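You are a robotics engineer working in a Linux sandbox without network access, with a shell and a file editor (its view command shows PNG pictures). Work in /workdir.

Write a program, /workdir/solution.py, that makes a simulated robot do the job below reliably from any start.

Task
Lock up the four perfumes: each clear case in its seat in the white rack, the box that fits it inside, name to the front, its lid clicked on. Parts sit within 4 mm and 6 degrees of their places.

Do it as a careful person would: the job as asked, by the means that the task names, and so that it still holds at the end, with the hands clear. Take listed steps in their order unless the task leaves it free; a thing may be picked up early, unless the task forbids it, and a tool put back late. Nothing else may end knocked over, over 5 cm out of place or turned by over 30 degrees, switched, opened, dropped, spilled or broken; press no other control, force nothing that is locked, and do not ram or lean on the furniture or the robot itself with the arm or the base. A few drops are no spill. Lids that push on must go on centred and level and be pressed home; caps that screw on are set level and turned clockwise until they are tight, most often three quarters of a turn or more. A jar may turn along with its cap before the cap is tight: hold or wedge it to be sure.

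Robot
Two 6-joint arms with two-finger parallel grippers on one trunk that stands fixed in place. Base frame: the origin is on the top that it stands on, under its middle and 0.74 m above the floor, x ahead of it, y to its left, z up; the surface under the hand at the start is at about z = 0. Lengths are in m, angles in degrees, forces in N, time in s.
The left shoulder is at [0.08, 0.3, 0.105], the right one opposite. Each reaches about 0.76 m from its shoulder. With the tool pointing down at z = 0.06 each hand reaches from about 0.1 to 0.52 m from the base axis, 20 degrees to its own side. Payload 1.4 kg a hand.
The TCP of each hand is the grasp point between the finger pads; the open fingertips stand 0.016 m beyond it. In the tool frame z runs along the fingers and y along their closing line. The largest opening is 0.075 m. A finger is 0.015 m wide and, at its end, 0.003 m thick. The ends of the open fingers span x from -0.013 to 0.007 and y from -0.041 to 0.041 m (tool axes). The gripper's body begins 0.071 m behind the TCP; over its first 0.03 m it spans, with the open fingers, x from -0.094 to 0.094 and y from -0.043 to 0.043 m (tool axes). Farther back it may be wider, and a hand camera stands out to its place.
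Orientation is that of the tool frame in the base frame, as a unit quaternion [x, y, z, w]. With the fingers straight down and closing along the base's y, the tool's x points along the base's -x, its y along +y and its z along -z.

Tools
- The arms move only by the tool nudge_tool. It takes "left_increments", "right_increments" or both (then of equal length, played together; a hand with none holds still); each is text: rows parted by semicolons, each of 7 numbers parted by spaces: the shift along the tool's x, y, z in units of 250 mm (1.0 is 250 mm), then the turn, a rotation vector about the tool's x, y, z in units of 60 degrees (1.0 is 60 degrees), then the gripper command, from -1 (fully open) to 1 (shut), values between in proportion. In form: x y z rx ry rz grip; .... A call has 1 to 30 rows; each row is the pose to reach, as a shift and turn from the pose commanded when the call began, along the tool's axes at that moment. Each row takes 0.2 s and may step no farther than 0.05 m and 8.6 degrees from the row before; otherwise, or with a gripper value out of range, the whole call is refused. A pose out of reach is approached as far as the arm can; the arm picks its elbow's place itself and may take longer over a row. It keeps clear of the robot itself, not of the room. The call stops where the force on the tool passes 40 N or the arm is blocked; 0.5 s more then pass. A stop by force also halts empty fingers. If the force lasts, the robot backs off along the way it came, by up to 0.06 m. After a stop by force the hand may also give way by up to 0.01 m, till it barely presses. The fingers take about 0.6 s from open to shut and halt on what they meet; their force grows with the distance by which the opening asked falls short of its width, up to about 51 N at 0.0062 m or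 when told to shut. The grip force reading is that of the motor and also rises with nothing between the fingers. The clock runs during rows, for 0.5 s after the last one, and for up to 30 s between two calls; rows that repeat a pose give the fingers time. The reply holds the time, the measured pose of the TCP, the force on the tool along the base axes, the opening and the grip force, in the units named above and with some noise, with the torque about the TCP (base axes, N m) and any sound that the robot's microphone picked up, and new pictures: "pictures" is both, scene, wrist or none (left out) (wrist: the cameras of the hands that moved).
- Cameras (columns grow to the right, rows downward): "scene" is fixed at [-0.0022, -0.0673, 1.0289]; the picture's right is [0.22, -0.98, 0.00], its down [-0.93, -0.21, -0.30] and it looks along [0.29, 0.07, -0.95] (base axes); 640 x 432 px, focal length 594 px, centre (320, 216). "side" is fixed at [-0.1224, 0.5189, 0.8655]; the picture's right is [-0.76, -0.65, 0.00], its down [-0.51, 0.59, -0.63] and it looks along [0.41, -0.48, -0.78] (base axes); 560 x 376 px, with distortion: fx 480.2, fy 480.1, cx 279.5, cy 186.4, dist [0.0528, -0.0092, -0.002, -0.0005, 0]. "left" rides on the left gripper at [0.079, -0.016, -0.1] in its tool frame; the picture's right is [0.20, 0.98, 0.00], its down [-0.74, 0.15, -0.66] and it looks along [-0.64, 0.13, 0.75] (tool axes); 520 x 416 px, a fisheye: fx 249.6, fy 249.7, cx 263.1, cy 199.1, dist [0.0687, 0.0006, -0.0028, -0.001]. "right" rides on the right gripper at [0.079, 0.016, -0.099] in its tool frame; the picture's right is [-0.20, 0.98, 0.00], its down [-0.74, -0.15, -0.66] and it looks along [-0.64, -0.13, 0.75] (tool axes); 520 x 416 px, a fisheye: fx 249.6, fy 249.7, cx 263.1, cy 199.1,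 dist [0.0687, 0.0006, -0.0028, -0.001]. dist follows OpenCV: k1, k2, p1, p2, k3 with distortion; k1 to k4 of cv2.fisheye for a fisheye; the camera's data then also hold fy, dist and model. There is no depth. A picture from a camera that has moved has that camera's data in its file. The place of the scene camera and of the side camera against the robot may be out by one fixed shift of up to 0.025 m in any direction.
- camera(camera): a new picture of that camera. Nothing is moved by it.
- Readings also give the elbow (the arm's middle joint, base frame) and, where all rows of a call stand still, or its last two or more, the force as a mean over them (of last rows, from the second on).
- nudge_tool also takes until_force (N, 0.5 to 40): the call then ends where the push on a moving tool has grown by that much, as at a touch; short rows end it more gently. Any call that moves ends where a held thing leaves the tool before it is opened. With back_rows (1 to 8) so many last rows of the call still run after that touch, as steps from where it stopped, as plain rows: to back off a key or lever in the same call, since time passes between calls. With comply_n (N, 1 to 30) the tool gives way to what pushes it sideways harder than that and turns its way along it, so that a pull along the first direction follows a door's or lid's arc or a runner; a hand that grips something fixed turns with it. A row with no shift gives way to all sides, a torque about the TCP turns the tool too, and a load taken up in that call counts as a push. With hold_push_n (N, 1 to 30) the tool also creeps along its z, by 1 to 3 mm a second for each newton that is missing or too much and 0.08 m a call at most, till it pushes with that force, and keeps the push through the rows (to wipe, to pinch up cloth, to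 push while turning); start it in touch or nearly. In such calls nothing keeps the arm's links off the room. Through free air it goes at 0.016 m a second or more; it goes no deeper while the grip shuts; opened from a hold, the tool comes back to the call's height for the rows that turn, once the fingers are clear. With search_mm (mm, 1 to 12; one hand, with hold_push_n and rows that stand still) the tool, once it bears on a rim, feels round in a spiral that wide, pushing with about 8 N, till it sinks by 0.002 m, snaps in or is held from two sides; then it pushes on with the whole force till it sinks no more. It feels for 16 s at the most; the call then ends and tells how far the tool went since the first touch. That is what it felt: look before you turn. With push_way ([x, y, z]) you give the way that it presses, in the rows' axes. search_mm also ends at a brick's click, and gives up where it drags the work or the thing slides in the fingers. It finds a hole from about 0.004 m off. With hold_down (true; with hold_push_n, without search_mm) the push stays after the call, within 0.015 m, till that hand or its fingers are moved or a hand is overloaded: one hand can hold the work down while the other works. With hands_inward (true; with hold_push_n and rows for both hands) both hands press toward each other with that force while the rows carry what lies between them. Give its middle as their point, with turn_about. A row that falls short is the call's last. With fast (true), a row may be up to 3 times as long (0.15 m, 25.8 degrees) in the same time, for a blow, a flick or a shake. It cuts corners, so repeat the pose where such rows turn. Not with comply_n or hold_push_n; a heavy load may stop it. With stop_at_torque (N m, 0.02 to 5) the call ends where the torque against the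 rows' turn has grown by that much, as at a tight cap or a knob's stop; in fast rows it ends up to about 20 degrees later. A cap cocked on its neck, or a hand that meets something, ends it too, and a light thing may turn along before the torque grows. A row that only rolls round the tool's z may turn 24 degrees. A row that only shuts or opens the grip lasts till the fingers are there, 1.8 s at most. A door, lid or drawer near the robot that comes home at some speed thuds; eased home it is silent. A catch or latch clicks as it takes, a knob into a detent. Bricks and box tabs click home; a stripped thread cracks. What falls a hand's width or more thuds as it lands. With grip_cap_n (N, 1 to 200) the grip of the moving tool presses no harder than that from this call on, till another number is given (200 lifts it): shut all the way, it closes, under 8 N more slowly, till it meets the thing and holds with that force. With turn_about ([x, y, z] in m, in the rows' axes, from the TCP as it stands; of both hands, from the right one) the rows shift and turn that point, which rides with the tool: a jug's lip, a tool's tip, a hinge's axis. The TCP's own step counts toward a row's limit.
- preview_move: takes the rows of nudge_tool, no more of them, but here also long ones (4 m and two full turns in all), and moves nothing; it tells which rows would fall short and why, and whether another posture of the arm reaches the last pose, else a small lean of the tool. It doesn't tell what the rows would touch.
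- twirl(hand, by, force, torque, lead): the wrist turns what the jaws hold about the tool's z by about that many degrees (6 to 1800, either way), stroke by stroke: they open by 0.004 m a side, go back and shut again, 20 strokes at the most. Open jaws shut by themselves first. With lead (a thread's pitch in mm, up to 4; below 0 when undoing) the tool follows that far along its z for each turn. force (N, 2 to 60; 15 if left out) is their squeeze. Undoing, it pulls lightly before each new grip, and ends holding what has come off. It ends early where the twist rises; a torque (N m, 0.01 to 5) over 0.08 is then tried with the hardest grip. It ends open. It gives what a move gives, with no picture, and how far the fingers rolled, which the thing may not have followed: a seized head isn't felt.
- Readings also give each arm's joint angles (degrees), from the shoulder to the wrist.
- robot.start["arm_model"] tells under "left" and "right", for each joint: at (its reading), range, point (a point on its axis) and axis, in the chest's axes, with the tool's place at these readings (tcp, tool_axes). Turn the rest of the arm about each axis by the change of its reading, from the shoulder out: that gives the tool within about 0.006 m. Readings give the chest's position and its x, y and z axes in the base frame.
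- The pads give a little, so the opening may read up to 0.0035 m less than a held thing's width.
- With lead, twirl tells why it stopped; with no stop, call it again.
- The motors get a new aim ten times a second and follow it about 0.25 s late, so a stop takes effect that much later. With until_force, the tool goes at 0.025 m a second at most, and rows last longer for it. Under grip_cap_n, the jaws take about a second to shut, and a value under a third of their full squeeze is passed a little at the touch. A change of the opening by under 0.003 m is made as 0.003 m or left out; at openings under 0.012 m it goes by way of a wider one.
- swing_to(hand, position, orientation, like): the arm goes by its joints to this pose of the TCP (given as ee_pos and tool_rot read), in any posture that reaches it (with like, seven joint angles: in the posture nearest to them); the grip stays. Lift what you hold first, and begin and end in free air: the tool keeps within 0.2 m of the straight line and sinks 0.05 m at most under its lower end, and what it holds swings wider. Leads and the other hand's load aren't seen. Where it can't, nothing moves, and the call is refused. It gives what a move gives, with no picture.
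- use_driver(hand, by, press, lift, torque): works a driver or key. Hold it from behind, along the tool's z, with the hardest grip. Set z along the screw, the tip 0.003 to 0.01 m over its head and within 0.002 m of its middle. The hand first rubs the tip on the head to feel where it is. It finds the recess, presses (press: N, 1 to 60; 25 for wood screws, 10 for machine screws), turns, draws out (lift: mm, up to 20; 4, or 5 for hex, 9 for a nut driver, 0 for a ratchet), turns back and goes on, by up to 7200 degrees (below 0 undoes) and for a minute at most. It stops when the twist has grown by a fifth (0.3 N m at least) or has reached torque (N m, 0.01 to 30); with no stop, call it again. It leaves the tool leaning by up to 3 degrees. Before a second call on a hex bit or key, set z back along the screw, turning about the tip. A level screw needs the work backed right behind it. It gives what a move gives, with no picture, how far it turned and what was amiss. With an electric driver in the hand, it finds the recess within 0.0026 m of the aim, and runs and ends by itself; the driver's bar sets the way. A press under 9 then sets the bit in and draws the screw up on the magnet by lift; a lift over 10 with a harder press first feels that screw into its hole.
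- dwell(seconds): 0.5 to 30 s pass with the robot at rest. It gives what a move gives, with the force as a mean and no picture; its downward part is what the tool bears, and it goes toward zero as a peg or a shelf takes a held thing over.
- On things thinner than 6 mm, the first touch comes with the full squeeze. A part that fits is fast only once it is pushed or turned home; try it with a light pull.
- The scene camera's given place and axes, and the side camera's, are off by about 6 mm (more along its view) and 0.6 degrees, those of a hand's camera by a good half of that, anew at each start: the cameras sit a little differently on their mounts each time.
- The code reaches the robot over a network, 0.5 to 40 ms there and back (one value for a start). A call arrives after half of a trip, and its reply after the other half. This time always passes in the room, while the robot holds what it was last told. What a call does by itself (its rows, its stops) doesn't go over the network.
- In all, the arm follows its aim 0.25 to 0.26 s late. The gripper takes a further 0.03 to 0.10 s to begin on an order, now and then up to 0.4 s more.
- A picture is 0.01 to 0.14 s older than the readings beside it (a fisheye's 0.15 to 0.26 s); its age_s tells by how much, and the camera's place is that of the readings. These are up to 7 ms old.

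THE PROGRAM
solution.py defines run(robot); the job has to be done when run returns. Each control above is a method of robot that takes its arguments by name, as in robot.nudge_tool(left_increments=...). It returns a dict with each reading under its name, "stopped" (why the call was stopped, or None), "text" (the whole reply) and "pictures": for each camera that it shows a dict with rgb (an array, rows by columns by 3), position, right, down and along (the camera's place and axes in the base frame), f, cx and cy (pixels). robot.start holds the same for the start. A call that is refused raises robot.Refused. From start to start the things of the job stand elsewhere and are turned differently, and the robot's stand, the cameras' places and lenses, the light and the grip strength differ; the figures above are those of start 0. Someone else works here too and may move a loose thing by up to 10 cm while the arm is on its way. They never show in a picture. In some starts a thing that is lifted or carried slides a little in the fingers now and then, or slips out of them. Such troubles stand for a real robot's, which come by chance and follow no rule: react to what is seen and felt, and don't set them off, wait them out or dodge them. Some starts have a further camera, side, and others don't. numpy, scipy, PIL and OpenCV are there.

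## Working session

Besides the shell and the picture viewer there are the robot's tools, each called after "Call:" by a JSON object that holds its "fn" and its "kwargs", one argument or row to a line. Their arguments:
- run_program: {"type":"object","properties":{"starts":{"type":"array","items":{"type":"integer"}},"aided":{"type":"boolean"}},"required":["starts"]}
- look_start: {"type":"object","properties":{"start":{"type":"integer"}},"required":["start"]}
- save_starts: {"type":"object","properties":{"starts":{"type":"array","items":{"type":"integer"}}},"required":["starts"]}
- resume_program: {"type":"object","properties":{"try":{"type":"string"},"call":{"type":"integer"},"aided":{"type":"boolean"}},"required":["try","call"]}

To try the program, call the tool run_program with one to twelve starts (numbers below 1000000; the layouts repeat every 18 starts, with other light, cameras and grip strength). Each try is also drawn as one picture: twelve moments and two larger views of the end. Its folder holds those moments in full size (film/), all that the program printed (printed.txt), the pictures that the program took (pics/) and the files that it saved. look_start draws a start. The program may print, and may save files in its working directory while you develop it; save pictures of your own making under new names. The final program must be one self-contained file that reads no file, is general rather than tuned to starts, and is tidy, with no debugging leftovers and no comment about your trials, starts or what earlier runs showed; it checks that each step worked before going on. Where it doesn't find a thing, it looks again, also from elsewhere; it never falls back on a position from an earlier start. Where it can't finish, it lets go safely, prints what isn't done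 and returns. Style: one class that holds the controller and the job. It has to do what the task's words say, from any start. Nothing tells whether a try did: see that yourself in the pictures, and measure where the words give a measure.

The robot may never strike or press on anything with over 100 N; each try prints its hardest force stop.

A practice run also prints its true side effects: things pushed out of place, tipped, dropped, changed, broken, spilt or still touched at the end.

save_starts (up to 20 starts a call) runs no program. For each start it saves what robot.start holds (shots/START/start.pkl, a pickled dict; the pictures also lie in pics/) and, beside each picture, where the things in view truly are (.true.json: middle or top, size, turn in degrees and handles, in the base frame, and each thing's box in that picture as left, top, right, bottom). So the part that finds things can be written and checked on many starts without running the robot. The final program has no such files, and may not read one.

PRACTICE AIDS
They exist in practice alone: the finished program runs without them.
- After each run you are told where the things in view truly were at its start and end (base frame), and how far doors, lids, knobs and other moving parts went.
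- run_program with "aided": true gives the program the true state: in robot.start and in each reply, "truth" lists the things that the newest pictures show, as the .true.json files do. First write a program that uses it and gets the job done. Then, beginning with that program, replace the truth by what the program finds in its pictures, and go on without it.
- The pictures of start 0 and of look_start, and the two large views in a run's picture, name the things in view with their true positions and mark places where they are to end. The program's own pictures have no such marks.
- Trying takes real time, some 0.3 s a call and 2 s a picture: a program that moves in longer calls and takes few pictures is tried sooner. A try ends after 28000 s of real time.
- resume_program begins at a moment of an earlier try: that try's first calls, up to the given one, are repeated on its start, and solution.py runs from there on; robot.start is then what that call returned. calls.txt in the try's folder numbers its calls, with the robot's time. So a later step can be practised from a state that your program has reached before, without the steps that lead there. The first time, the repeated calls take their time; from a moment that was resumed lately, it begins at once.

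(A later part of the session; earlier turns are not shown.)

Call:
{"fn": "run_program", "kwargs": {
  "starts": [1011,1019,1023,1024,1025,1026,1027,1028,1029,1030,1031,1032],
  "aided": true
}}

```text
start 1011: the program ran to its end; ended at 1624 s after 689 calls; force stops 0; side effects: none; picture: runs/027_start1011/film.png
truly, at the start (base frame, m): perfume rack middle [0.41, 0.005, 0.011], turned -81.0 degrees; tall security case middle [0.22, 0.275, 0.054], turned -69.0 degrees; perfume box middle [0.534, -0.23, 0.059], turned -81.0 degrees; slim security case middle [0.476, 0.251, 0.046], turned -59.0 degrees; perfume box middle [0.375, -0.31, 0.051], turned -69.0 degrees; broad security case middle [0.456, 0.343, 0.038], turned -55.0 degrees; perfume box middle [0.342, -0.229, 0.043], turned -66.0 degrees; squat security case middle [0.361, 0.253, 0.03], turned -83.0 degrees; perfume box middle [0.477, -0.232, 0.035], turned -83.0 degrees; tall case lid middle [0.285, -0.107, 0.015], turned -91.0 degrees; slim case lid middle [0.281, -0.001, 0.015], turned -124.0 degrees; broad case lid middle [0.145, -0.019, 0.015], turned -56.0 degrees; squat case lid middle [0.206, 0.165, 0.015], turned -76.0 degrees; buff tester bottle middle [0.43, 0.49, 0.037], turned -99.0 degrees; bottle pump middle [0.33, 0.503, 0.052], turned -90.0 degrees; pump holder middle [0.33, 0.535, 0.028], turned -90.0 degrees
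truly, at the end (base frame, m): perfume rack middle [0.41, 0.005, 0.011], turned -81.0 degrees; tall security case middle [0.387, 0.147, 0.062], turned -81.0 degrees; perfume box middle [0.385, 0.148, 0.071], turned -81.0 degrees; slim security case middle [0.401, 0.07, 0.054], turned 99.0 degrees; perfume box middle [0.402, 0.068, 0.063], turned -81.0 degrees; broad security case middle [0.414, -0.017, 0.046], turned -82.0 degrees; perfume box middle [0.412, -0.016, 0.055], turned -82.0 degrees; squat security case middle [0.429, -0.118, 0.038], turned 99.0 degrees; perfume box middle [0.428, -0.119, 0.047], turned -81.0 degrees; tall case lid middle [0.387, 0.147, 0.124], turned -82.0 degrees; slim case lid middle [0.401, 0.07, 0.108], turned -82.0 degrees; broad case lid middle [0.414, -0.017, 0.092], turned -83.0 degrees; squat case lid middle [0.429, -0.118, 0.076], turned -80.0 degrees; bottle pump middle [0.33, 0.503, 0.052], turned -90.0 degrees; bottle pump middle [0.33, 0.567, 0.052], turned -90.0 degrees; pump holder middle [0.33, 0.535, 0.028], turned -90.0 degrees
T 41 squat case it slipped out of the fingers (on purpose)
T 138 broad case it slipped out of the fingers (on purpose)
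T 204 slim case it slipped out of the fingers (on purpose)
T 270 tall case it slipped out of the fingers (on purpose)
T 401 broad box it slipped out of the fingers (on purpose)
T 529 slim lid it slipped out of the fingers (on purpose)
T 610 broad lid it slipped out of the fingers (on purpose)
calls 689 pics 170 sim 1624 real 1640 cpu 118

start 1019: the program ran to its end; ended at 2433 s after 877 calls; force stops 0; side effects: tb holder was pushed out of place; picture: runs/027_start1019/film.png
truly, at the start (base frame, m): perfume rack middle [0.372, 0.007, 0.011], turned -90.0 degrees; tall security case middle [0.293, 0.35, 0.054], turned -72.0 degrees; perfume box middle [0.421, -0.219, 0.059], turned -14.0 degrees; slim security case middle [0.442, 0.242, 0.046], turned -76.0 degrees; perfume box middle [0.34, -0.373, 0.051], turned -56.0 degrees; broad security case middle [0.473, 0.345, 0.038], turned -148.0 degrees; perfume box middle [0.319, -0.227, 0.043], turned -82.0 degrees; squat security case middle [0.344, 0.253, 0.03], turned -94.0 degrees; perfume box middle [0.473, -0.379, 0.035], turned -91.0 degrees; tall case lid middle [0.222, -0.039, 0.015], turned -102.0 degrees; slim case lid middle [0.266, 0.064, 0.015], turned -114.0 degrees; broad case lid middle [0.216, -0.147, 0.015], turned -71.0 degrees; squat case lid middle [0.255, 0.173, 0.015], turned 107.0 degrees; buff tester bottle middle [0.43, 0.49, 0.037], turned -99.0 degrees; bottle pump middle [0.33, 0.503, 0.052], turned -90.0 degrees; pump holder middle [0.33, 0.535, 0.028], turned -90.0 degrees
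truly, at the end (base frame, m): perfume rack middle [0.372, 0.007, 0.011], turned -90.0 degrees; tall security case middle [0.372, 0.15, 0.062], turned -91.0 degrees; perfume box middle [0.371, 0.151, 0.071], turned -91.0 degrees; slim security case middle [0.372, 0.073, 0.054], turned -90.0 degrees; perfume box middle [0.371, 0.074, 0.063], turned -90.0 degrees; broad security case middle [0.372, -0.017, 0.046], turned 90.0 degrees; perfume box middle [0.371, -0.018, 0.055], turned -89.0 degrees; squat security case middle [0.371, -0.118, 0.038], turned -89.0 degrees; perfume box middle [0.37, -0.119, 0.047], turned -89.0 degrees; tall case lid middle [0.372, 0.15, 0.124], turned 89.0 degrees; slim case lid middle [0.372, 0.073, 0.108], turned -90.0 degrees; broad case lid middle [0.372, -0.017, 0.092], turned -89.0 degrees; squat case lid middle [0.371, -0.118, 0.076], turned -88.0 degrees; bottle pump middle [0.131, 0.265, 0.052], turned 126.0 degrees; bottle pump middle [0.146, 0.203, 0.052], turned 97.0 degrees; pump holder middle [0.138, 0.233, 0.028], turned 101.0 degrees
T 215 squat box it slipped out of the fingers (on purpose)
T 263 tall lid it slipped out of the fingers (on purpose)
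T 356 tall lid it is not where it should be
T 395 tall lid the tall lid is not to be found
T 429 slim lid the tall lid is not to be found
T 441 slim lid it slipped out of the fingers (on purpose)
T 525 broad lid it slipped out of the fingers (on purpose)
T 601 squat lid it slipped out of the fingers (on purpose)
T 636 squat lid it is not where it should be
T 685 squat lid it is not where it should be
T 821 tall lid the grip missed
calls 877 pics 229 sim 2433 real 2454 cpu 273

start 1023: the program ran to its end; ended at 1646 s after 662 calls; force stops 0; side effects: none; picture: runs/027_start1023/film.png
truly, at the start (base frame, m): perfume rack middle [0.401, 0.054, 0.011], turned -100.0 degrees; tall security case middle [0.348, 0.396, 0.054], turned -82.0 degrees; perfume box middle [0.435, -0.234, 0.059], turned -114.0 degrees; slim security case middle [0.436, 0.286, 0.046], turned -150.0 degrees; perfume box middle [0.259, -0.326, 0.051], turned 137.0 degrees; broad security case middle [0.449, 0.382, 0.038], turned 117.0 degrees; perfume box middle [0.3, -0.184, 0.043], turned -91.0 degrees; squat security case middle [0.335, 0.3, 0.03], turned -95.0 degrees; perfume box middle [0.556, -0.315, 0.035], turned 15.0 degrees; tall case lid middle [0.286, 0.013, 0.015], turned 178.0 degrees; slim case lid middle [0.273, 0.108, 0.015], turned -88.0 degrees; broad case lid middle [0.202, -0.054, 0.015], turned -71.0 degrees; squat case lid middle [0.216, 0.204, 0.015], turned -103.0 degrees; buff tester bottle middle [0.43, 0.54, 0.037], turned -99.0 degrees; bottle pump middle [0.33, 0.553, 0.052], turned -90.0 degrees; swab pot middle [0.495, 0.58, 0.039], turned 90.0 degrees
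truly, at the end (base frame, m): perfume rack middle [0.401, 0.054, 0.011], turned -100.0 degrees; tall security case middle [0.424, 0.195, 0.062], turned -100.0 degrees; perfume box middle [0.422, 0.195, 0.071], turned -100.0 degrees; slim security case middle [0.411, 0.12, 0.054], turned 80.0 degrees; perfume box middle [0.411, 0.121, 0.063], turned -100.0 degrees; broad security case middle [0.396, 0.03, 0.046], turned 80.0 degrees; perfume box middle [0.396, 0.03, 0.055], turned -100.0 degrees; squat security case middle [0.38, -0.07, 0.038], turned -100.0 degrees; perfume box middle [0.381, -0.071, 0.047], turned -99.0 degrees; tall case lid middle [0.424, 0.195, 0.124], turned -100.0 degrees; slim case lid middle [0.411, 0.12, 0.108], turned 80.0 degrees; broad case lid middle [0.396, 0.03, 0.092], turned -99.0 degrees; squat case lid middle [0.38, -0.07, 0.076], turned -100.0 degrees; bottle pump middle [0.33, 0.553, 0.052], turned -90.0 degrees; pump holder middle [0.33, 0.585, 0.028], turned -90.0 degrees; bottle pump middle [0.33, 0.617, 0.052], turned -90.0 degrees
T 42 squat case it slipped out of the fingers (on purpose)
T 80 squat case the slim lid has been moved
T 188 tall box it slipped out of the fingers (on purpose)
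T 281 slim box it slipped out of the fingers (on purpose)
T 438 tall lid it slipped out of the fingers (on purpose)
T 454 tall lid it is not where it should be
T 530 slim lid it slipped out of the fingers (on purpose)
calls 662 pics 163 sim 1646 real 1678 cpu 130

start 1024: the program ran to its end; ended at 1165 s after 493 calls; force stops 0; side effects: none; picture: runs/027_start1024/film.png
truly, at the start (base frame, m): perfume rack middle [0.411, -0.091, 0.011], turned -90.0 degrees; tall security case middle [0.344, 0.251, 0.054], turned -115.0 degrees; perfume box middle [0.475, -0.335, 0.059], turned 83.0 degrees; slim security case middle [0.449, 0.15, 0.046], turned -110.0 degrees; perfume box middle [0.209, -0.421, 0.051], turned -114.0 degrees; broad security case middle [0.418, 0.262, 0.038], turned -94.0 degrees; perfume box middle [0.334, -0.329, 0.043], turned -67.0 degrees; squat security case middle [0.352, 0.149, 0.03], turned -92.0 degrees; perfume box middle [0.554, -0.357, 0.035], turned -114.0 degrees; tall case lid middle [0.256, -0.145, 0.015], turned -148.0 degrees; slim case lid middle [0.295, -0.038, 0.015], turned -90.0 degrees; broad case lid middle [0.264, -0.286, 0.015], turned -92.0 degrees; squat case lid middle [0.185, -0.042, 0.015], turned -78.0 degrees; buff tester bottle middle [0.43, 0.39, 0.037], turned -99.0 degrees; bottle pump middle [0.33, 0.403, 0.052], turned -90.0 degrees; pump holder middle [0.33, 0.435, 0.028], turned -90.0 degrees
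truly, at the end (base frame, m): perfume rack middle [0.411, -0.091, 0.011], turned -90.0 degrees; tall security case middle [0.41, 0.051, 0.062], turned -90.0 degrees; perfume box middle [0.409, 0.052, 0.071], turned -90.0 degrees; slim security case middle [0.411, -0.025, 0.054], turned -90.0 degrees; perfume box middle [0.409, -0.026, 0.063], turned -89.0 degrees; broad security case middle [0.411, -0.116, 0.046], turned -90.0 degrees; perfume box middle [0.409, -0.117, 0.055], turned -90.0 degrees; squat security case middle [0.413, -0.217, 0.038], turned -90.0 degrees; perfume box middle [0.412, -0.217, 0.047], turned -90.0 degrees; tall case lid middle [0.41, 0.051, 0.124], turned -90.0 degrees; slim case lid middle [0.411, -0.025, 0.108], turned -89.0 degrees; broad case lid middle [0.411, -0.116, 0.092], turned 90.0 degrees; squat case lid middle [0.413, -0.217, 0.076], turned -89.0 degrees; bottle pump middle [0.33, 0.403, 0.052], turned -90.0 degrees; bottle pump middle [0.33, 0.467, 0.052], turned -90.0 degrees; pump holder middle [0.33, 0.435, 0.028], turned -90.0 degrees
T 135 tall box it slipped out of the fingers (on purpose)
T 163 tall box the broad lid has been moved
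T 195 tall box it slipped out of the fingers
T 216 slim box it slipped out of the fingers
T 294 squat box it slipped out of the fingers (on purpose)
calls 493 pics 125 sim 1165 real 1230 cpu 72

start 1025: the program ran to its end; ended at 1247 s after 525 calls; force stops 0; side effects: none; picture: runs/027_start1025/film.png
truly, at the start (base frame, m): perfume rack middle [0.419, -0.048, 0.011], turned -94.0 degrees; tall security case middle [0.262, 0.27, 0.054], turned -77.0 degrees; perfume box middle [0.415, -0.286, 0.059], turned 157.0 degrees; slim security case middle [0.454, 0.189, 0.046], turned 129.0 degrees; perfume box middle [0.252, -0.287, 0.051], turned 160.0 degrees; broad security case middle [0.573, 0.275, 0.038], turned -73.0 degrees; perfume box middle [0.322, -0.278, 0.043], turned -81.0 degrees; squat security case middle [0.333, 0.208, 0.03], turned -89.0 degrees; perfume box middle [0.443, -0.383, 0.035], turned -72.0 degrees; tall case lid middle [0.282, -0.15, 0.015], turned -166.0 degrees; slim case lid middle [0.263, -0.038, 0.015], turned -72.0 degrees; broad case lid middle [0.183, -0.16, 0.015], turned -94.0 degrees; squat case lid middle [0.211, 0.109, 0.015], turned -63.0 degrees; buff tester bottle middle [0.43, 0.44, 0.037], turned -99.0 degrees; bottle pump middle [0.33, 0.453, 0.052], turned -90.0 degrees; pump holder middle [0.33, 0.485, 0.028], turned -90.0 degrees
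truly, at the end (base frame, m): perfume rack middle [0.419, -0.048, 0.011], turned -94.0 degrees; tall security case middle [0.429, 0.095, 0.062], turned -94.0 degrees; perfume box middle [0.427, 0.096, 0.071], turned -95.0 degrees; slim security case middle [0.423, 0.017, 0.054], turned 86.0 degrees; perfume box middle [0.423, 0.018, 0.063], turned -94.0 degrees; broad security case middle [0.417, -0.07, 0.046], turned 85.0 degrees; perfume box middle [0.416, -0.071, 0.055], turned -95.0 degrees; squat security case middle [0.409, -0.172, 0.038], turned -94.0 degrees; perfume box middle [0.408, -0.173, 0.047], turned -94.0 degrees; tall case lid middle [0.429, 0.095, 0.124], turned -94.0 degrees; slim case lid middle [0.423, 0.017, 0.108], turned -93.0 degrees; broad case lid middle [0.417, -0.07, 0.092], turned -95.0 degrees; squat case lid middle [0.409, -0.172, 0.076], turned -94.0 degrees; bottle pump middle [0.33, 0.453, 0.052], turned -90.0 degrees; bottle pump middle [0.33, 0.517, 0.052], turned -90.0 degrees; pump holder middle [0.33, 0.485, 0.028], turned -90.0 degrees
T 258 squat box it slipped out of the fingers (on purpose)
T 347 slim lid it slipped out of the fingers (on purpose)
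T 434 broad lid it slipped out of the fingers (on purpose)
T 482 squat lid it slipped out of the fingers (on purpose)
calls 525 pics 128 sim 1247 real 1305 cpu 84

start 1026: the program ran to its end; ended at 1941 s after 790 calls; force stops 0; side effects: none; picture: runs/027_start1026/film.png
truly, at the start (base frame, m): perfume rack middle [0.378, 0.047, 0.011], turned -101.0 degrees; tall security case middle [0.288, 0.419, 0.054], turned 110.0 degrees; perfume box middle [0.446, -0.171, 0.059], turned -89.0 degrees; slim security case middle [0.433, 0.321, 0.046], turned -64.0 degrees; perfume box middle [0.235, -0.284, 0.051], turned -92.0 degrees; broad security case middle [0.387, 0.428, 0.038], turned 127.0 degrees; perfume box middle [0.299, -0.204, 0.043], turned -117.0 degrees; squat security case middle [0.301, 0.297, 0.03], turned -81.0 degrees; perfume box middle [0.485, -0.266, 0.035], turned -111.0 degrees; tall case lid middle [0.257, -0.033, 0.015], turned -81.0 degrees; slim case lid middle [0.206, 0.164, 0.015], turned -86.0 degrees; broad case lid middle [0.125, -0.11, 0.015], turned -76.0 degrees; squat case lid middle [0.103, 0.087, 0.015], turned -78.0 degrees; buff tester bottle middle [0.38, 0.54, 0.037], turned -99.0 degrees; bottle pump middle [0.28, 0.553, 0.052], turned -90.0 degrees; perfume rack leaflet middle [0.579, 0.06, 0.133], turned -90.0 degrees
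truly, at the end (base frame, m): perfume rack middle [0.378, 0.047, 0.011], turned -101.0 degrees; tall security case middle [0.404, 0.187, 0.062], turned 78.0 degrees; perfume box middle [0.403, 0.188, 0.071], turned -102.0 degrees; slim security case middle [0.39, 0.112, 0.054], turned -101.0 degrees; perfume box middle [0.388, 0.112, 0.063], turned -101.0 degrees; broad security case middle [0.373, 0.023, 0.046], turned -101.0 degrees; perfume box middle [0.373, 0.022, 0.055], turned -101.0 degrees; squat security case middle [0.355, -0.075, 0.038], turned -100.0 degrees; perfume box middle [0.356, -0.075, 0.047], turned -99.0 degrees; tall case lid middle [0.404, 0.187, 0.124], turned -102.0 degrees; slim case lid middle [0.39, 0.112, 0.108], turned -101.0 degrees; broad case lid middle [0.373, 0.023, 0.092], turned -101.0 degrees; squat case lid middle [0.355, -0.075, 0.076], turned 80.0 degrees; bottle pump middle [0.28, 0.553, 0.052], turned -90.0 degrees; buff tester bottle middle [0.38, 0.54, 0.037], turned -99.0 degrees; pump holder middle [0.28, 0.585, 0.028], turned -90.0 degrees
T 42 squat case it slipped out of the fingers (on purpose)
T 86 squat case the tall lid has been moved
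T 108 squat case it is not where it should be
T 149 broad case it slipped out of the fingers (on purpose)
T 201 broad case the slim lid has been moved
T 219 broad case it is not where it should be
T 271 slim case it slipped out of the fingers (on purpose)
T 299 slim case it is not where it should be
T 365 tall case it slipped out of the fingers (on purpose)
T 572 squat lid it slipped out of the fingers (on purpose)
T 600 squat lid it is not where it should be
T 718 slim box it slipped out of the fingers (on purpose)
calls 790 pics 203 sim 1941 real 1937 cpu 144

start 1027: the program ran to its end; ended at 981 s after 426 calls; force stops 0; side effects: none; picture: runs/027_start1027/film.png
truly, at the start (base frame, m): perfume rack middle [0.422, -0.052, 0.011], turned -89.0 degrees; tall security case middle [0.24, 0.304, 0.054], turned -62.0 degrees; perfume box middle [0.415, -0.301, 0.059], turned -104.0 degrees; slim security case middle [0.424, 0.177, 0.046], turned 25.0 degrees; perfume box middle [0.373, -0.405, 0.051], turned -174.0 degrees; broad security case middle [0.339, 0.285, 0.038], turned -172.0 degrees; perfume box middle [0.349, -0.294, 0.043], turned -109.0 degrees; squat security case middle [0.344, 0.203, 0.03], turned -90.0 degrees; perfume box middle [0.489, -0.411, 0.035], turned -125.0 degrees; tall case lid middle [0.29, -0.114, 0.015], turned -116.0 degrees; slim case lid middle [0.256, 0.009, 0.015], turned -130.0 degrees; broad case lid middle [0.166, -0.142, 0.015], turned 43.0 degrees; squat case lid middle [0.145, 0.069, 0.015], turned 66.0 degrees; buff tester bottle middle [0.43, 0.44, 0.037], turned -99.0 degrees; bottle pump middle [0.33, 0.453, 0.052], turned -90.0 degrees; pump holder middle [0.33, 0.485, 0.028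], turned -90.0 degrees
truly, at the end (base frame, m): perfume rack middle [0.422, -0.052, 0.011], turned -89.0 degrees; tall security case middle [0.417, 0.091, 0.062], turned -89.0 degrees; perfume box middle [0.416, 0.091, 0.071], turned -89.0 degrees; slim security case middle [0.42, 0.013, 0.054], turned -88.0 degrees; perfume box middle [0.419, 0.012, 0.063], turned -88.0 degrees; broad security case middle [0.423, -0.076, 0.046], turned 91.0 degrees; perfume box middle [0.422, -0.075, 0.055], turned -89.0 degrees; squat security case middle [0.425, -0.177, 0.038], turned 92.0 degrees; perfume box middle [0.423, -0.178, 0.047], turned -89.0 degrees; tall case lid middle [0.417, 0.091, 0.124], turned -89.0 degrees; slim case lid middle [0.42, 0.013, 0.108], turned -87.0 degrees; broad case lid middle [0.423, -0.076, 0.092], turned -89.0 degrees; squat case lid middle [0.425, -0.177, 0.076], turned 92.0 degrees; bottle pump middle [0.33, 0.453, 0.052], turned -90.0 degrees; bottle pump middle [0.33, 0.517, 0.052], turned -90.0 degrees; pump holder middle [0.33, 0.485, 0.028], turned -90.0 degrees
T 184 slim box it has slid in the fingers
T 215 broad box it slipped out of the fingers (on purpose)
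T 258 squat box it slipped out of the fingers (on purpose)
T 368 broad lid it has slid in the fingers
calls 426 pics 112 sim 981 real 1086 cpu 56

start 1028: the program ran to its end; ended at 1173 s after 485 calls; force stops 0; side effects: none; picture: runs/027_start1028/film.png
truly, at the start (base frame, m): perfume rack middle [0.412, -0.052, 0.011], turned -89.0 degrees; tall security case middle [0.339, 0.332, 0.054], turned -86.0 degrees; perfume box middle [0.489, -0.3, 0.059], turned 157.0 degrees; slim security case middle [0.429, 0.212, 0.046], turned 107.0 degrees; perfume box middle [0.283, -0.367, 0.051], turned -62.0 degrees; broad security case middle [0.478, 0.301, 0.038], turned -98.0 degrees; perfume box middle [0.361, -0.295, 0.043], turned 75.0 degrees; squat security case middle [0.354, 0.2, 0.03], turned -95.0 degrees; perfume box middle [0.363, -0.434, 0.035], turned -124.0 degrees; tall case lid middle [0.229, -0.102, 0.015], turned -95.0 degrees; slim case lid middle [0.271, 0.066, 0.015], turned -123.0 degrees; broad case lid middle [0.303, -0.197, 0.015], turned -122.0 degrees; squat case lid middle [0.246, 0.177, 0.015], turned 62.0 degrees; buff tester bottle middle [0.43, 0.44, 0.037], turned -99.0 degrees; bottle pump middle [0.33, 0.453, 0.052], turned -90.0 degrees; pump holder middle [0.33, 0.485, 0.028], turned -90.0 degrees
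truly, at the end (base frame, m): perfume rack middle [0.412, -0.052, 0.011], turned -89.0 degrees; tall security case middle [0.41, 0.09, 0.062], turned -90.0 degrees; perfume box middle [0.409, 0.089, 0.071], turned -90.0 degrees; slim security case middle [0.411, 0.013, 0.054], turned 89.0 degrees; perfume box middle [0.411, 0.011, 0.063], turned -91.0 degrees; broad security case middle [0.412, -0.077, 0.046], turned 91.0 degrees; perfume box middle [0.411, -0.078, 0.055], turned -89.0 degrees; squat security case middle [0.413, -0.177, 0.038], turned -89.0 degrees; perfume box middle [0.413, -0.179, 0.047], turned -88.0 degrees; tall case lid middle [0.41, 0.09, 0.124], turned -90.0 degrees; slim case lid middle [0.411, 0.013, 0.108], turned -91.0 degrees; broad case lid middle [0.412, -0.077, 0.092], turned 91.0 degrees; squat case lid middle [0.413, -0.177, 0.076], turned 91.0 degrees; bottle pump middle [0.33, 0.453, 0.052], turned -90.0 degrees; bottle pump middle [0.33, 0.517, 0.052], turned -90.0 degrees; pump holder middle [0.33, 0.485, 0.028], turned -90.0 degrees
T 137 tall box stopped in row 6 (left hand): the held thing left 
T 138 tall box it slipped out of the fingers
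T 279 tall lid it slipped out of the fingers (on purpose)
T 326 slim lid it slipped out of the fingers (on purpose)
T 373 broad lid it slipped out of the fingers (on purpose)
T 448 squat lid it slipped out of the fingers (on purpose)
calls 485 pics 120 sim 1173 real 1217 cpu 80

start 1029: the program ran to its end; ended at 1774 s after 729 calls; force stops 0; side effects: none; picture: runs/027_start1029/film.png
truly, at the start (base frame, m): perfume rack middle [0.41, 0.005, 0.011], turned -81.0 degrees; tall security case middle [0.22, 0.275, 0.054], turned -69.0 degrees; perfume box middle [0.534, -0.23, 0.059], turned -81.0 degrees; slim security case middle [0.476, 0.251, 0.046], turned -59.0 degrees; perfume box middle [0.375, -0.31, 0.051], turned -69.0 degrees; broad security case middle [0.456, 0.343, 0.038], turned -55.0 degrees; perfume box middle [0.342, -0.229, 0.043], turned -66.0 degrees; squat security case middle [0.361, 0.253, 0.03], turned -83.0 degrees; perfume box middle [0.477, -0.232, 0.035], turned -83.0 degrees; tall case lid middle [0.285, -0.107, 0.015], turned -91.0 degrees; slim case lid middle [0.281, -0.001, 0.015], turned -124.0 degrees; broad case lid middle [0.145, -0.019, 0.015], turned -56.0 degrees; squat case lid middle [0.206, 0.165, 0.015], turned -76.0 degrees; buff tester bottle middle [0.43, 0.49, 0.037], turned -99.0 degrees; bottle pump middle [0.33, 0.503, 0.052], turned -90.0 degrees; pump holder middle [0.33, 0.535, 0.028], turned -90.0 degrees
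truly, at the end (base frame, m): perfume rack middle [0.41, 0.005, 0.011], turned -81.0 degrees; tall security case middle [0.387, 0.146, 0.062], turned -81.0 degrees; perfume box middle [0.385, 0.147, 0.071], turned -81.0 degrees; slim security case middle [0.399, 0.071, 0.054], turned -81.0 degrees; perfume box middle [0.398, 0.072, 0.063], turned -81.0 degrees; broad security case middle [0.414, -0.019, 0.046], turned -81.0 degrees; perfume box middle [0.414, -0.018, 0.055], turned -81.0 degrees; squat security case middle [0.43, -0.118, 0.038], turned -80.0 degrees; perfume box middle [0.429, -0.12, 0.047], turned -80.0 degrees; tall case lid middle [0.387, 0.146, 0.124], turned -82.0 degrees; slim case lid middle [0.399, 0.071, 0.108], turned -82.0 degrees; broad case lid middle [0.414, -0.019, 0.092], turned -81.0 degrees; squat case lid middle [0.43, -0.118, 0.076], turned -80.0 degrees; bottle pump middle [0.33, 0.503, 0.052], turned -90.0 degrees; bottle pump middle [0.33, 0.567, 0.052], turned -90.0 degrees; pump holder middle [0.33, 0.535, 0.028], turned -90.0 degrees
T 95 slim case it slipped out of the fingers (on purpose)
T 164 tall case it slipped out of the fingers (on purpose)
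T 239 tall box the squat box has been moved
T 285 slim box it slipped out of the fingers (on purpose)
T 356 broad box it slipped out of the fingers (on purpose)
T 370 broad box the tall lid has been moved
T 475 tall lid it slipped out of the fingers (on purpose)
T 563 slim lid it slipped out of the fingers (on purpose)
calls 729 pics 188 sim 1774 real 1806 cpu 145

start 1030: the program ran to its end; ended at 1166 s after 503 calls; force stops 0; side effects: none; picture: runs/027_start1030/film.png
truly, at the start (base frame, m): perfume rack middle [0.393, -0.001, 0.011], turned -92.0 degrees; tall security case middle [0.268, 0.252, 0.054], turned 96.0 degrees; perfume box middle [0.485, -0.225, 0.059], turned -79.0 degrees; slim security case middle [0.441, 0.237, 0.046], turned -93.0 degrees; perfume box middle [0.273, -0.347, 0.051], turned 4.0 degrees; broad security case middle [0.427, 0.368, 0.038], turned -88.0 degrees; perfume box middle [0.315, -0.263, 0.043], turned -68.0 degrees; squat security case middle [0.363, 0.255, 0.03], turned -106.0 degrees; perfume box middle [0.525, -0.346, 0.035], turned -66.0 degrees; tall case lid middle [0.279, -0.033, 0.015], turned -87.0 degrees; slim case lid middle [0.286, 0.056, 0.015], turned -100.0 degrees; broad case lid middle [0.175, -0.006, 0.015], turned -60.0 degrees; squat case lid middle [0.25, 0.159, 0.015], turned -73.0 degrees; buff tester bottle middle [0.43, 0.49, 0.037], turned -99.0 degrees; bottle pump middle [0.33, 0.503, 0.052], turned -90.0 degrees; pump holder middle [0.33, 0.535, 0.028], turned -90.0 degrees
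truly, at the end (base frame, m): perfume rack middle [0.393, -0.001, 0.011], turned -92.0 degrees; tall security case middle [0.396, 0.142, 0.062], turned 88.0 degrees; perfume box middle [0.395, 0.142, 0.071], turned -92.0 degrees; slim security case middle [0.393, 0.066, 0.054], turned -91.0 degrees; perfume box middle [0.392, 0.066, 0.063], turned -91.0 degrees; broad security case middle [0.392, -0.024, 0.046], turned 88.0 degrees; perfume box middle [0.393, -0.025, 0.055], turned -92.0 degrees; squat security case middle [0.389, -0.126, 0.038], turned 89.0 degrees; perfume box middle [0.39, -0.127, 0.047], turned -91.0 degrees; tall case lid middle [0.396, 0.142, 0.124], turned -92.0 degrees; slim case lid middle [0.393, 0.066, 0.108], turned -91.0 degrees; broad case lid middle [0.392, -0.024, 0.092], turned -92.0 degrees; squat case lid middle [0.389, -0.126, 0.076], turned -91.0 degrees; bottle pump middle [0.33, 0.503, 0.052], turned -90.0 degrees; bottle pump middle [0.33, 0.567, 0.052], turned -90.0 degrees; pump holder middle [0.33, 0.535, 0.028], turned -90.0 degrees
T 175 slim box it slipped out of the fingers (on purpose)
T 244 broad box it slipped out of the fingers (on purpose)
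T 314 squat box it slipped out of the fingers (on purpose)
T 352 tall lid it is not where it should be
T 404 slim lid it slipped out of the fingers (on purpose)
calls 503 pics 126 sim 1166 real 1244 cpu 74

start 1031: the program ran to its end; ended at 1356 s after 563 calls; force stops 0; side effects: none; picture: runs/027_start1031/film.png
truly, at the start (base frame, m): perfume rack middle [0.375, 0.032, 0.011], turned -87.0 degrees; tall security case middle [0.265, 0.336, 0.054], turned -90.0 degrees; perfume box middle [0.424, -0.184, 0.059], turned -93.0 degrees; slim security case middle [0.5, 0.324, 0.046], turned -101.0 degrees; perfume box middle [0.245, -0.203, 0.051], turned -94.0 degrees; broad security case middle [0.308, 0.438, 0.038], turned -99.0 degrees; perfume box middle [0.337, -0.225, 0.043], turned -44.0 degrees; squat security case middle [0.363, 0.278, 0.03], turned -98.0 degrees; perfume box middle [0.577, -0.221, 0.035], turned 21.0 degrees; tall case lid middle [0.268, 0.008, 0.015], turned -89.0 degrees; slim case lid middle [0.228, 0.081, 0.015], turned 12.0 degrees; broad case lid middle [0.23, -0.078, 0.015], turned -115.0 degrees; squat case lid middle [0.201, 0.206, 0.015], turned -89.0 degrees; buff tester bottle middle [0.43, 0.54, 0.037], turned -99.0 degrees; bottle pump middle [0.33, 0.553, 0.052], turned -90.0 degrees; perfume rack leaflet middle [0.61, 0.061, 0.133], turned -93.0 degrees
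truly, at the end (base frame, m): perfume rack middle [0.375, 0.032, 0.011], turned -87.0 degrees; tall security case middle [0.368, 0.176, 0.062], turned -87.0 degrees; perfume box middle [0.367, 0.177, 0.071], turned -87.0 degrees; slim security case middle [0.372, 0.097, 0.054], turned -88.0 degrees; perfume box middle [0.37, 0.096, 0.063], turned -88.0 degrees; broad security case middle [0.375, 0.008, 0.046], turned 92.0 degrees; perfume box middle [0.374, 0.006, 0.055], turned -88.0 degrees; squat security case middle [0.38, -0.093, 0.038], turned 93.0 degrees; perfume box middle [0.379, -0.093, 0.047], turned -87.0 degrees; tall case lid middle [0.368, 0.176, 0.124], turned 92.0 degrees; slim case lid middle [0.372, 0.097, 0.108], turned -88.0 degrees; broad case lid middle [0.375, 0.008, 0.092], turned -88.0 degrees; squat case lid middle [0.38, -0.093, 0.076], turned -87.0 degrees; pump holder middle [0.33, 0.585, 0.028], turned -90.0 degrees; buff tester bottle middle [0.43, 0.54, 0.037], turned -99.0 degrees; pecan tester bottle middle [0.43, 0.625, 0.037], turned -78.0 degrees
T 201 broad box it slipped out of the fingers (on purpose)
T 298 tall lid it is not where it should be
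T 319 tall lid it slipped out of the fingers (on purpose)
T 351 tall lid it is not where it should be
T 374 slim lid it slipped out of the fingers (on purpose)
T 456 squat lid it slipped out of the fingers (on purpose)
calls 563 pics 142 sim 1356 real 1407 cpu 111

start 1032: the program ran to its end; ended at 1134 s after 485 calls; force stops 0; side effects: none; picture: runs/027_start1032/film.png
truly, at the start (base frame, m): perfume rack middle [0.394, 0.021, 0.011], turned -89.0 degrees; tall security case middle [0.255, 0.348, 0.054], turned 57.0 degrees; perfume box middle [0.492, -0.213, 0.059], turned -32.0 degrees; slim security case middle [0.419, 0.252, 0.046], turned -92.0 degrees; perfume box middle [0.374, -0.333, 0.051], turned 15.0 degrees; broad security case middle [0.52, 0.377, 0.038], turned -117.0 degrees; perfume box middle [0.253, -0.26, 0.043], turned -52.0 degrees; squat security case middle [0.329, 0.261, 0.03], turned -156.0 degrees; perfume box middle [0.56, -0.341, 0.035], turned -73.0 degrees; tall case lid middle [0.256, -0.07, 0.015], turned -85.0 degrees; slim case lid middle [0.285, 0.02, 0.015], turned -121.0 degrees; broad case lid middle [0.269, -0.162, 0.015], turned 6.0 degrees; squat case lid middle [0.276, 0.152, 0.015], turned -135.0 degrees; buff tester bottle middle [0.43, 0.49, 0.037], turned -99.0 degrees; bottle pump middle [0.33, 0.503, 0.052], turned -90.0 degrees; pump holder middle [0.33, 0.535, 0.028], turned -90.0 degrees
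truly, at the end (base frame, m): perfume rack middle [0.394, 0.021, 0.011], turned -89.0 degrees; tall security case middle [0.39, 0.163, 0.062], turned 91.0 degrees; perfume box middle [0.389, 0.162, 0.071], turned -89.0 degrees; slim security case middle [0.392, 0.086, 0.054], turned -89.0 degrees; perfume box middle [0.39, 0.086, 0.063], turned -89.0 degrees; broad security case middle [0.393, -0.003, 0.046], turned 91.0 degrees; perfume box middle [0.393, -0.002, 0.055], turned -89.0 degrees; squat security case middle [0.397, -0.104, 0.038], turned 91.0 degrees; perfume box middle [0.397, -0.105, 0.047], turned -89.0 degrees; tall case lid middle [0.39, 0.163, 0.124], turned -88.0 degrees; slim case lid middle [0.392, 0.086, 0.108], turned -88.0 degrees; broad case lid middle [0.393, -0.003, 0.092], turned 91.0 degrees; squat case lid middle [0.397, -0.104, 0.076], turned -88.0 degrees; bottle pump middle [0.33, 0.503, 0.052], turned -90.0 degrees; bottle pump middle [0.33, 0.567, 0.052], turned -90.0 degrees; pump holder middle [0.33, 0.535, 0.028], turned -90.0 degrees
T 64 broad case it slipped out of the fingers (on purpose)
T 199 slim box it slipped out of the fingers (on purpose)
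T 380 broad lid it slipped out of the fingers (on purpose)
T 426 broad lid it has slid in the fingers
T 430 broad lid it has slid in the fingers
calls 485 pics 122 sim 1134 real 1247 cpu 68
```

```bash
cd /workdir; ls; wc -l src/*
```

```text
ak.py
ba.py
build.py
dbg.sh
e50.py
ed.py
ex1.py
ex2.py
faces.pkl
final_v1.py
fit4.pkl
fit4b0.pkl
fit4b1.pkl
kin.py
pics
plan.txt
racks.pkl
rec.py
resume.txt
rp.py
runs
shots
solution.py
src
src_v1
src_v2
src_v3
src_v4
src_v5
start0
t1.py
t10.py
t11.py
t12.py
t13.py
t14.py
t15.py
t16.py
t17.py
t18.py
t19.py
t2.py
t20.py
t21.py
t22.py
t23.py
t24.py
t25.py
t26.py
t27.py
t28.py
t29.py
t3.py
t30.py
t31.py
t32.py
t33.py
t34.py
t35.py
t36.py
t37.py
t38.py
t39.py
t4.py
t40.py
t41.py
t42.py
t43.py
t44.py
t5.py
t50.py
t51.py
t52.py
t53.py
t54.py
t55.py
t56.py
t57.py
t6.py
t7.py
t8.py
t9.py
tc.py
td.py
te.py
tk.py
tk_drop.txt
tk_move.txt
tools_a.py
tp.py
tq.py
tr.py
ts.py
ts2.py
ts3.py
tt.py
tu.py
tv.py
v
vis0.py
    17 src/dev.py
    89 src/dev2.py
    21 src/dev3.py
    21 src/ex3.py
    46 src/ex4.py
    34 src/ex5.py
    19 src/ex6.py
   179 src/p0.py
   178 src/p1.py
   261 src/p2.py
   322 src/p2b.py
   329 src/p3.py
   145 src/p4.py
   391 src/p5.py
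   182 src/p5x.py
    18 src/rec.py
  2252 total
```

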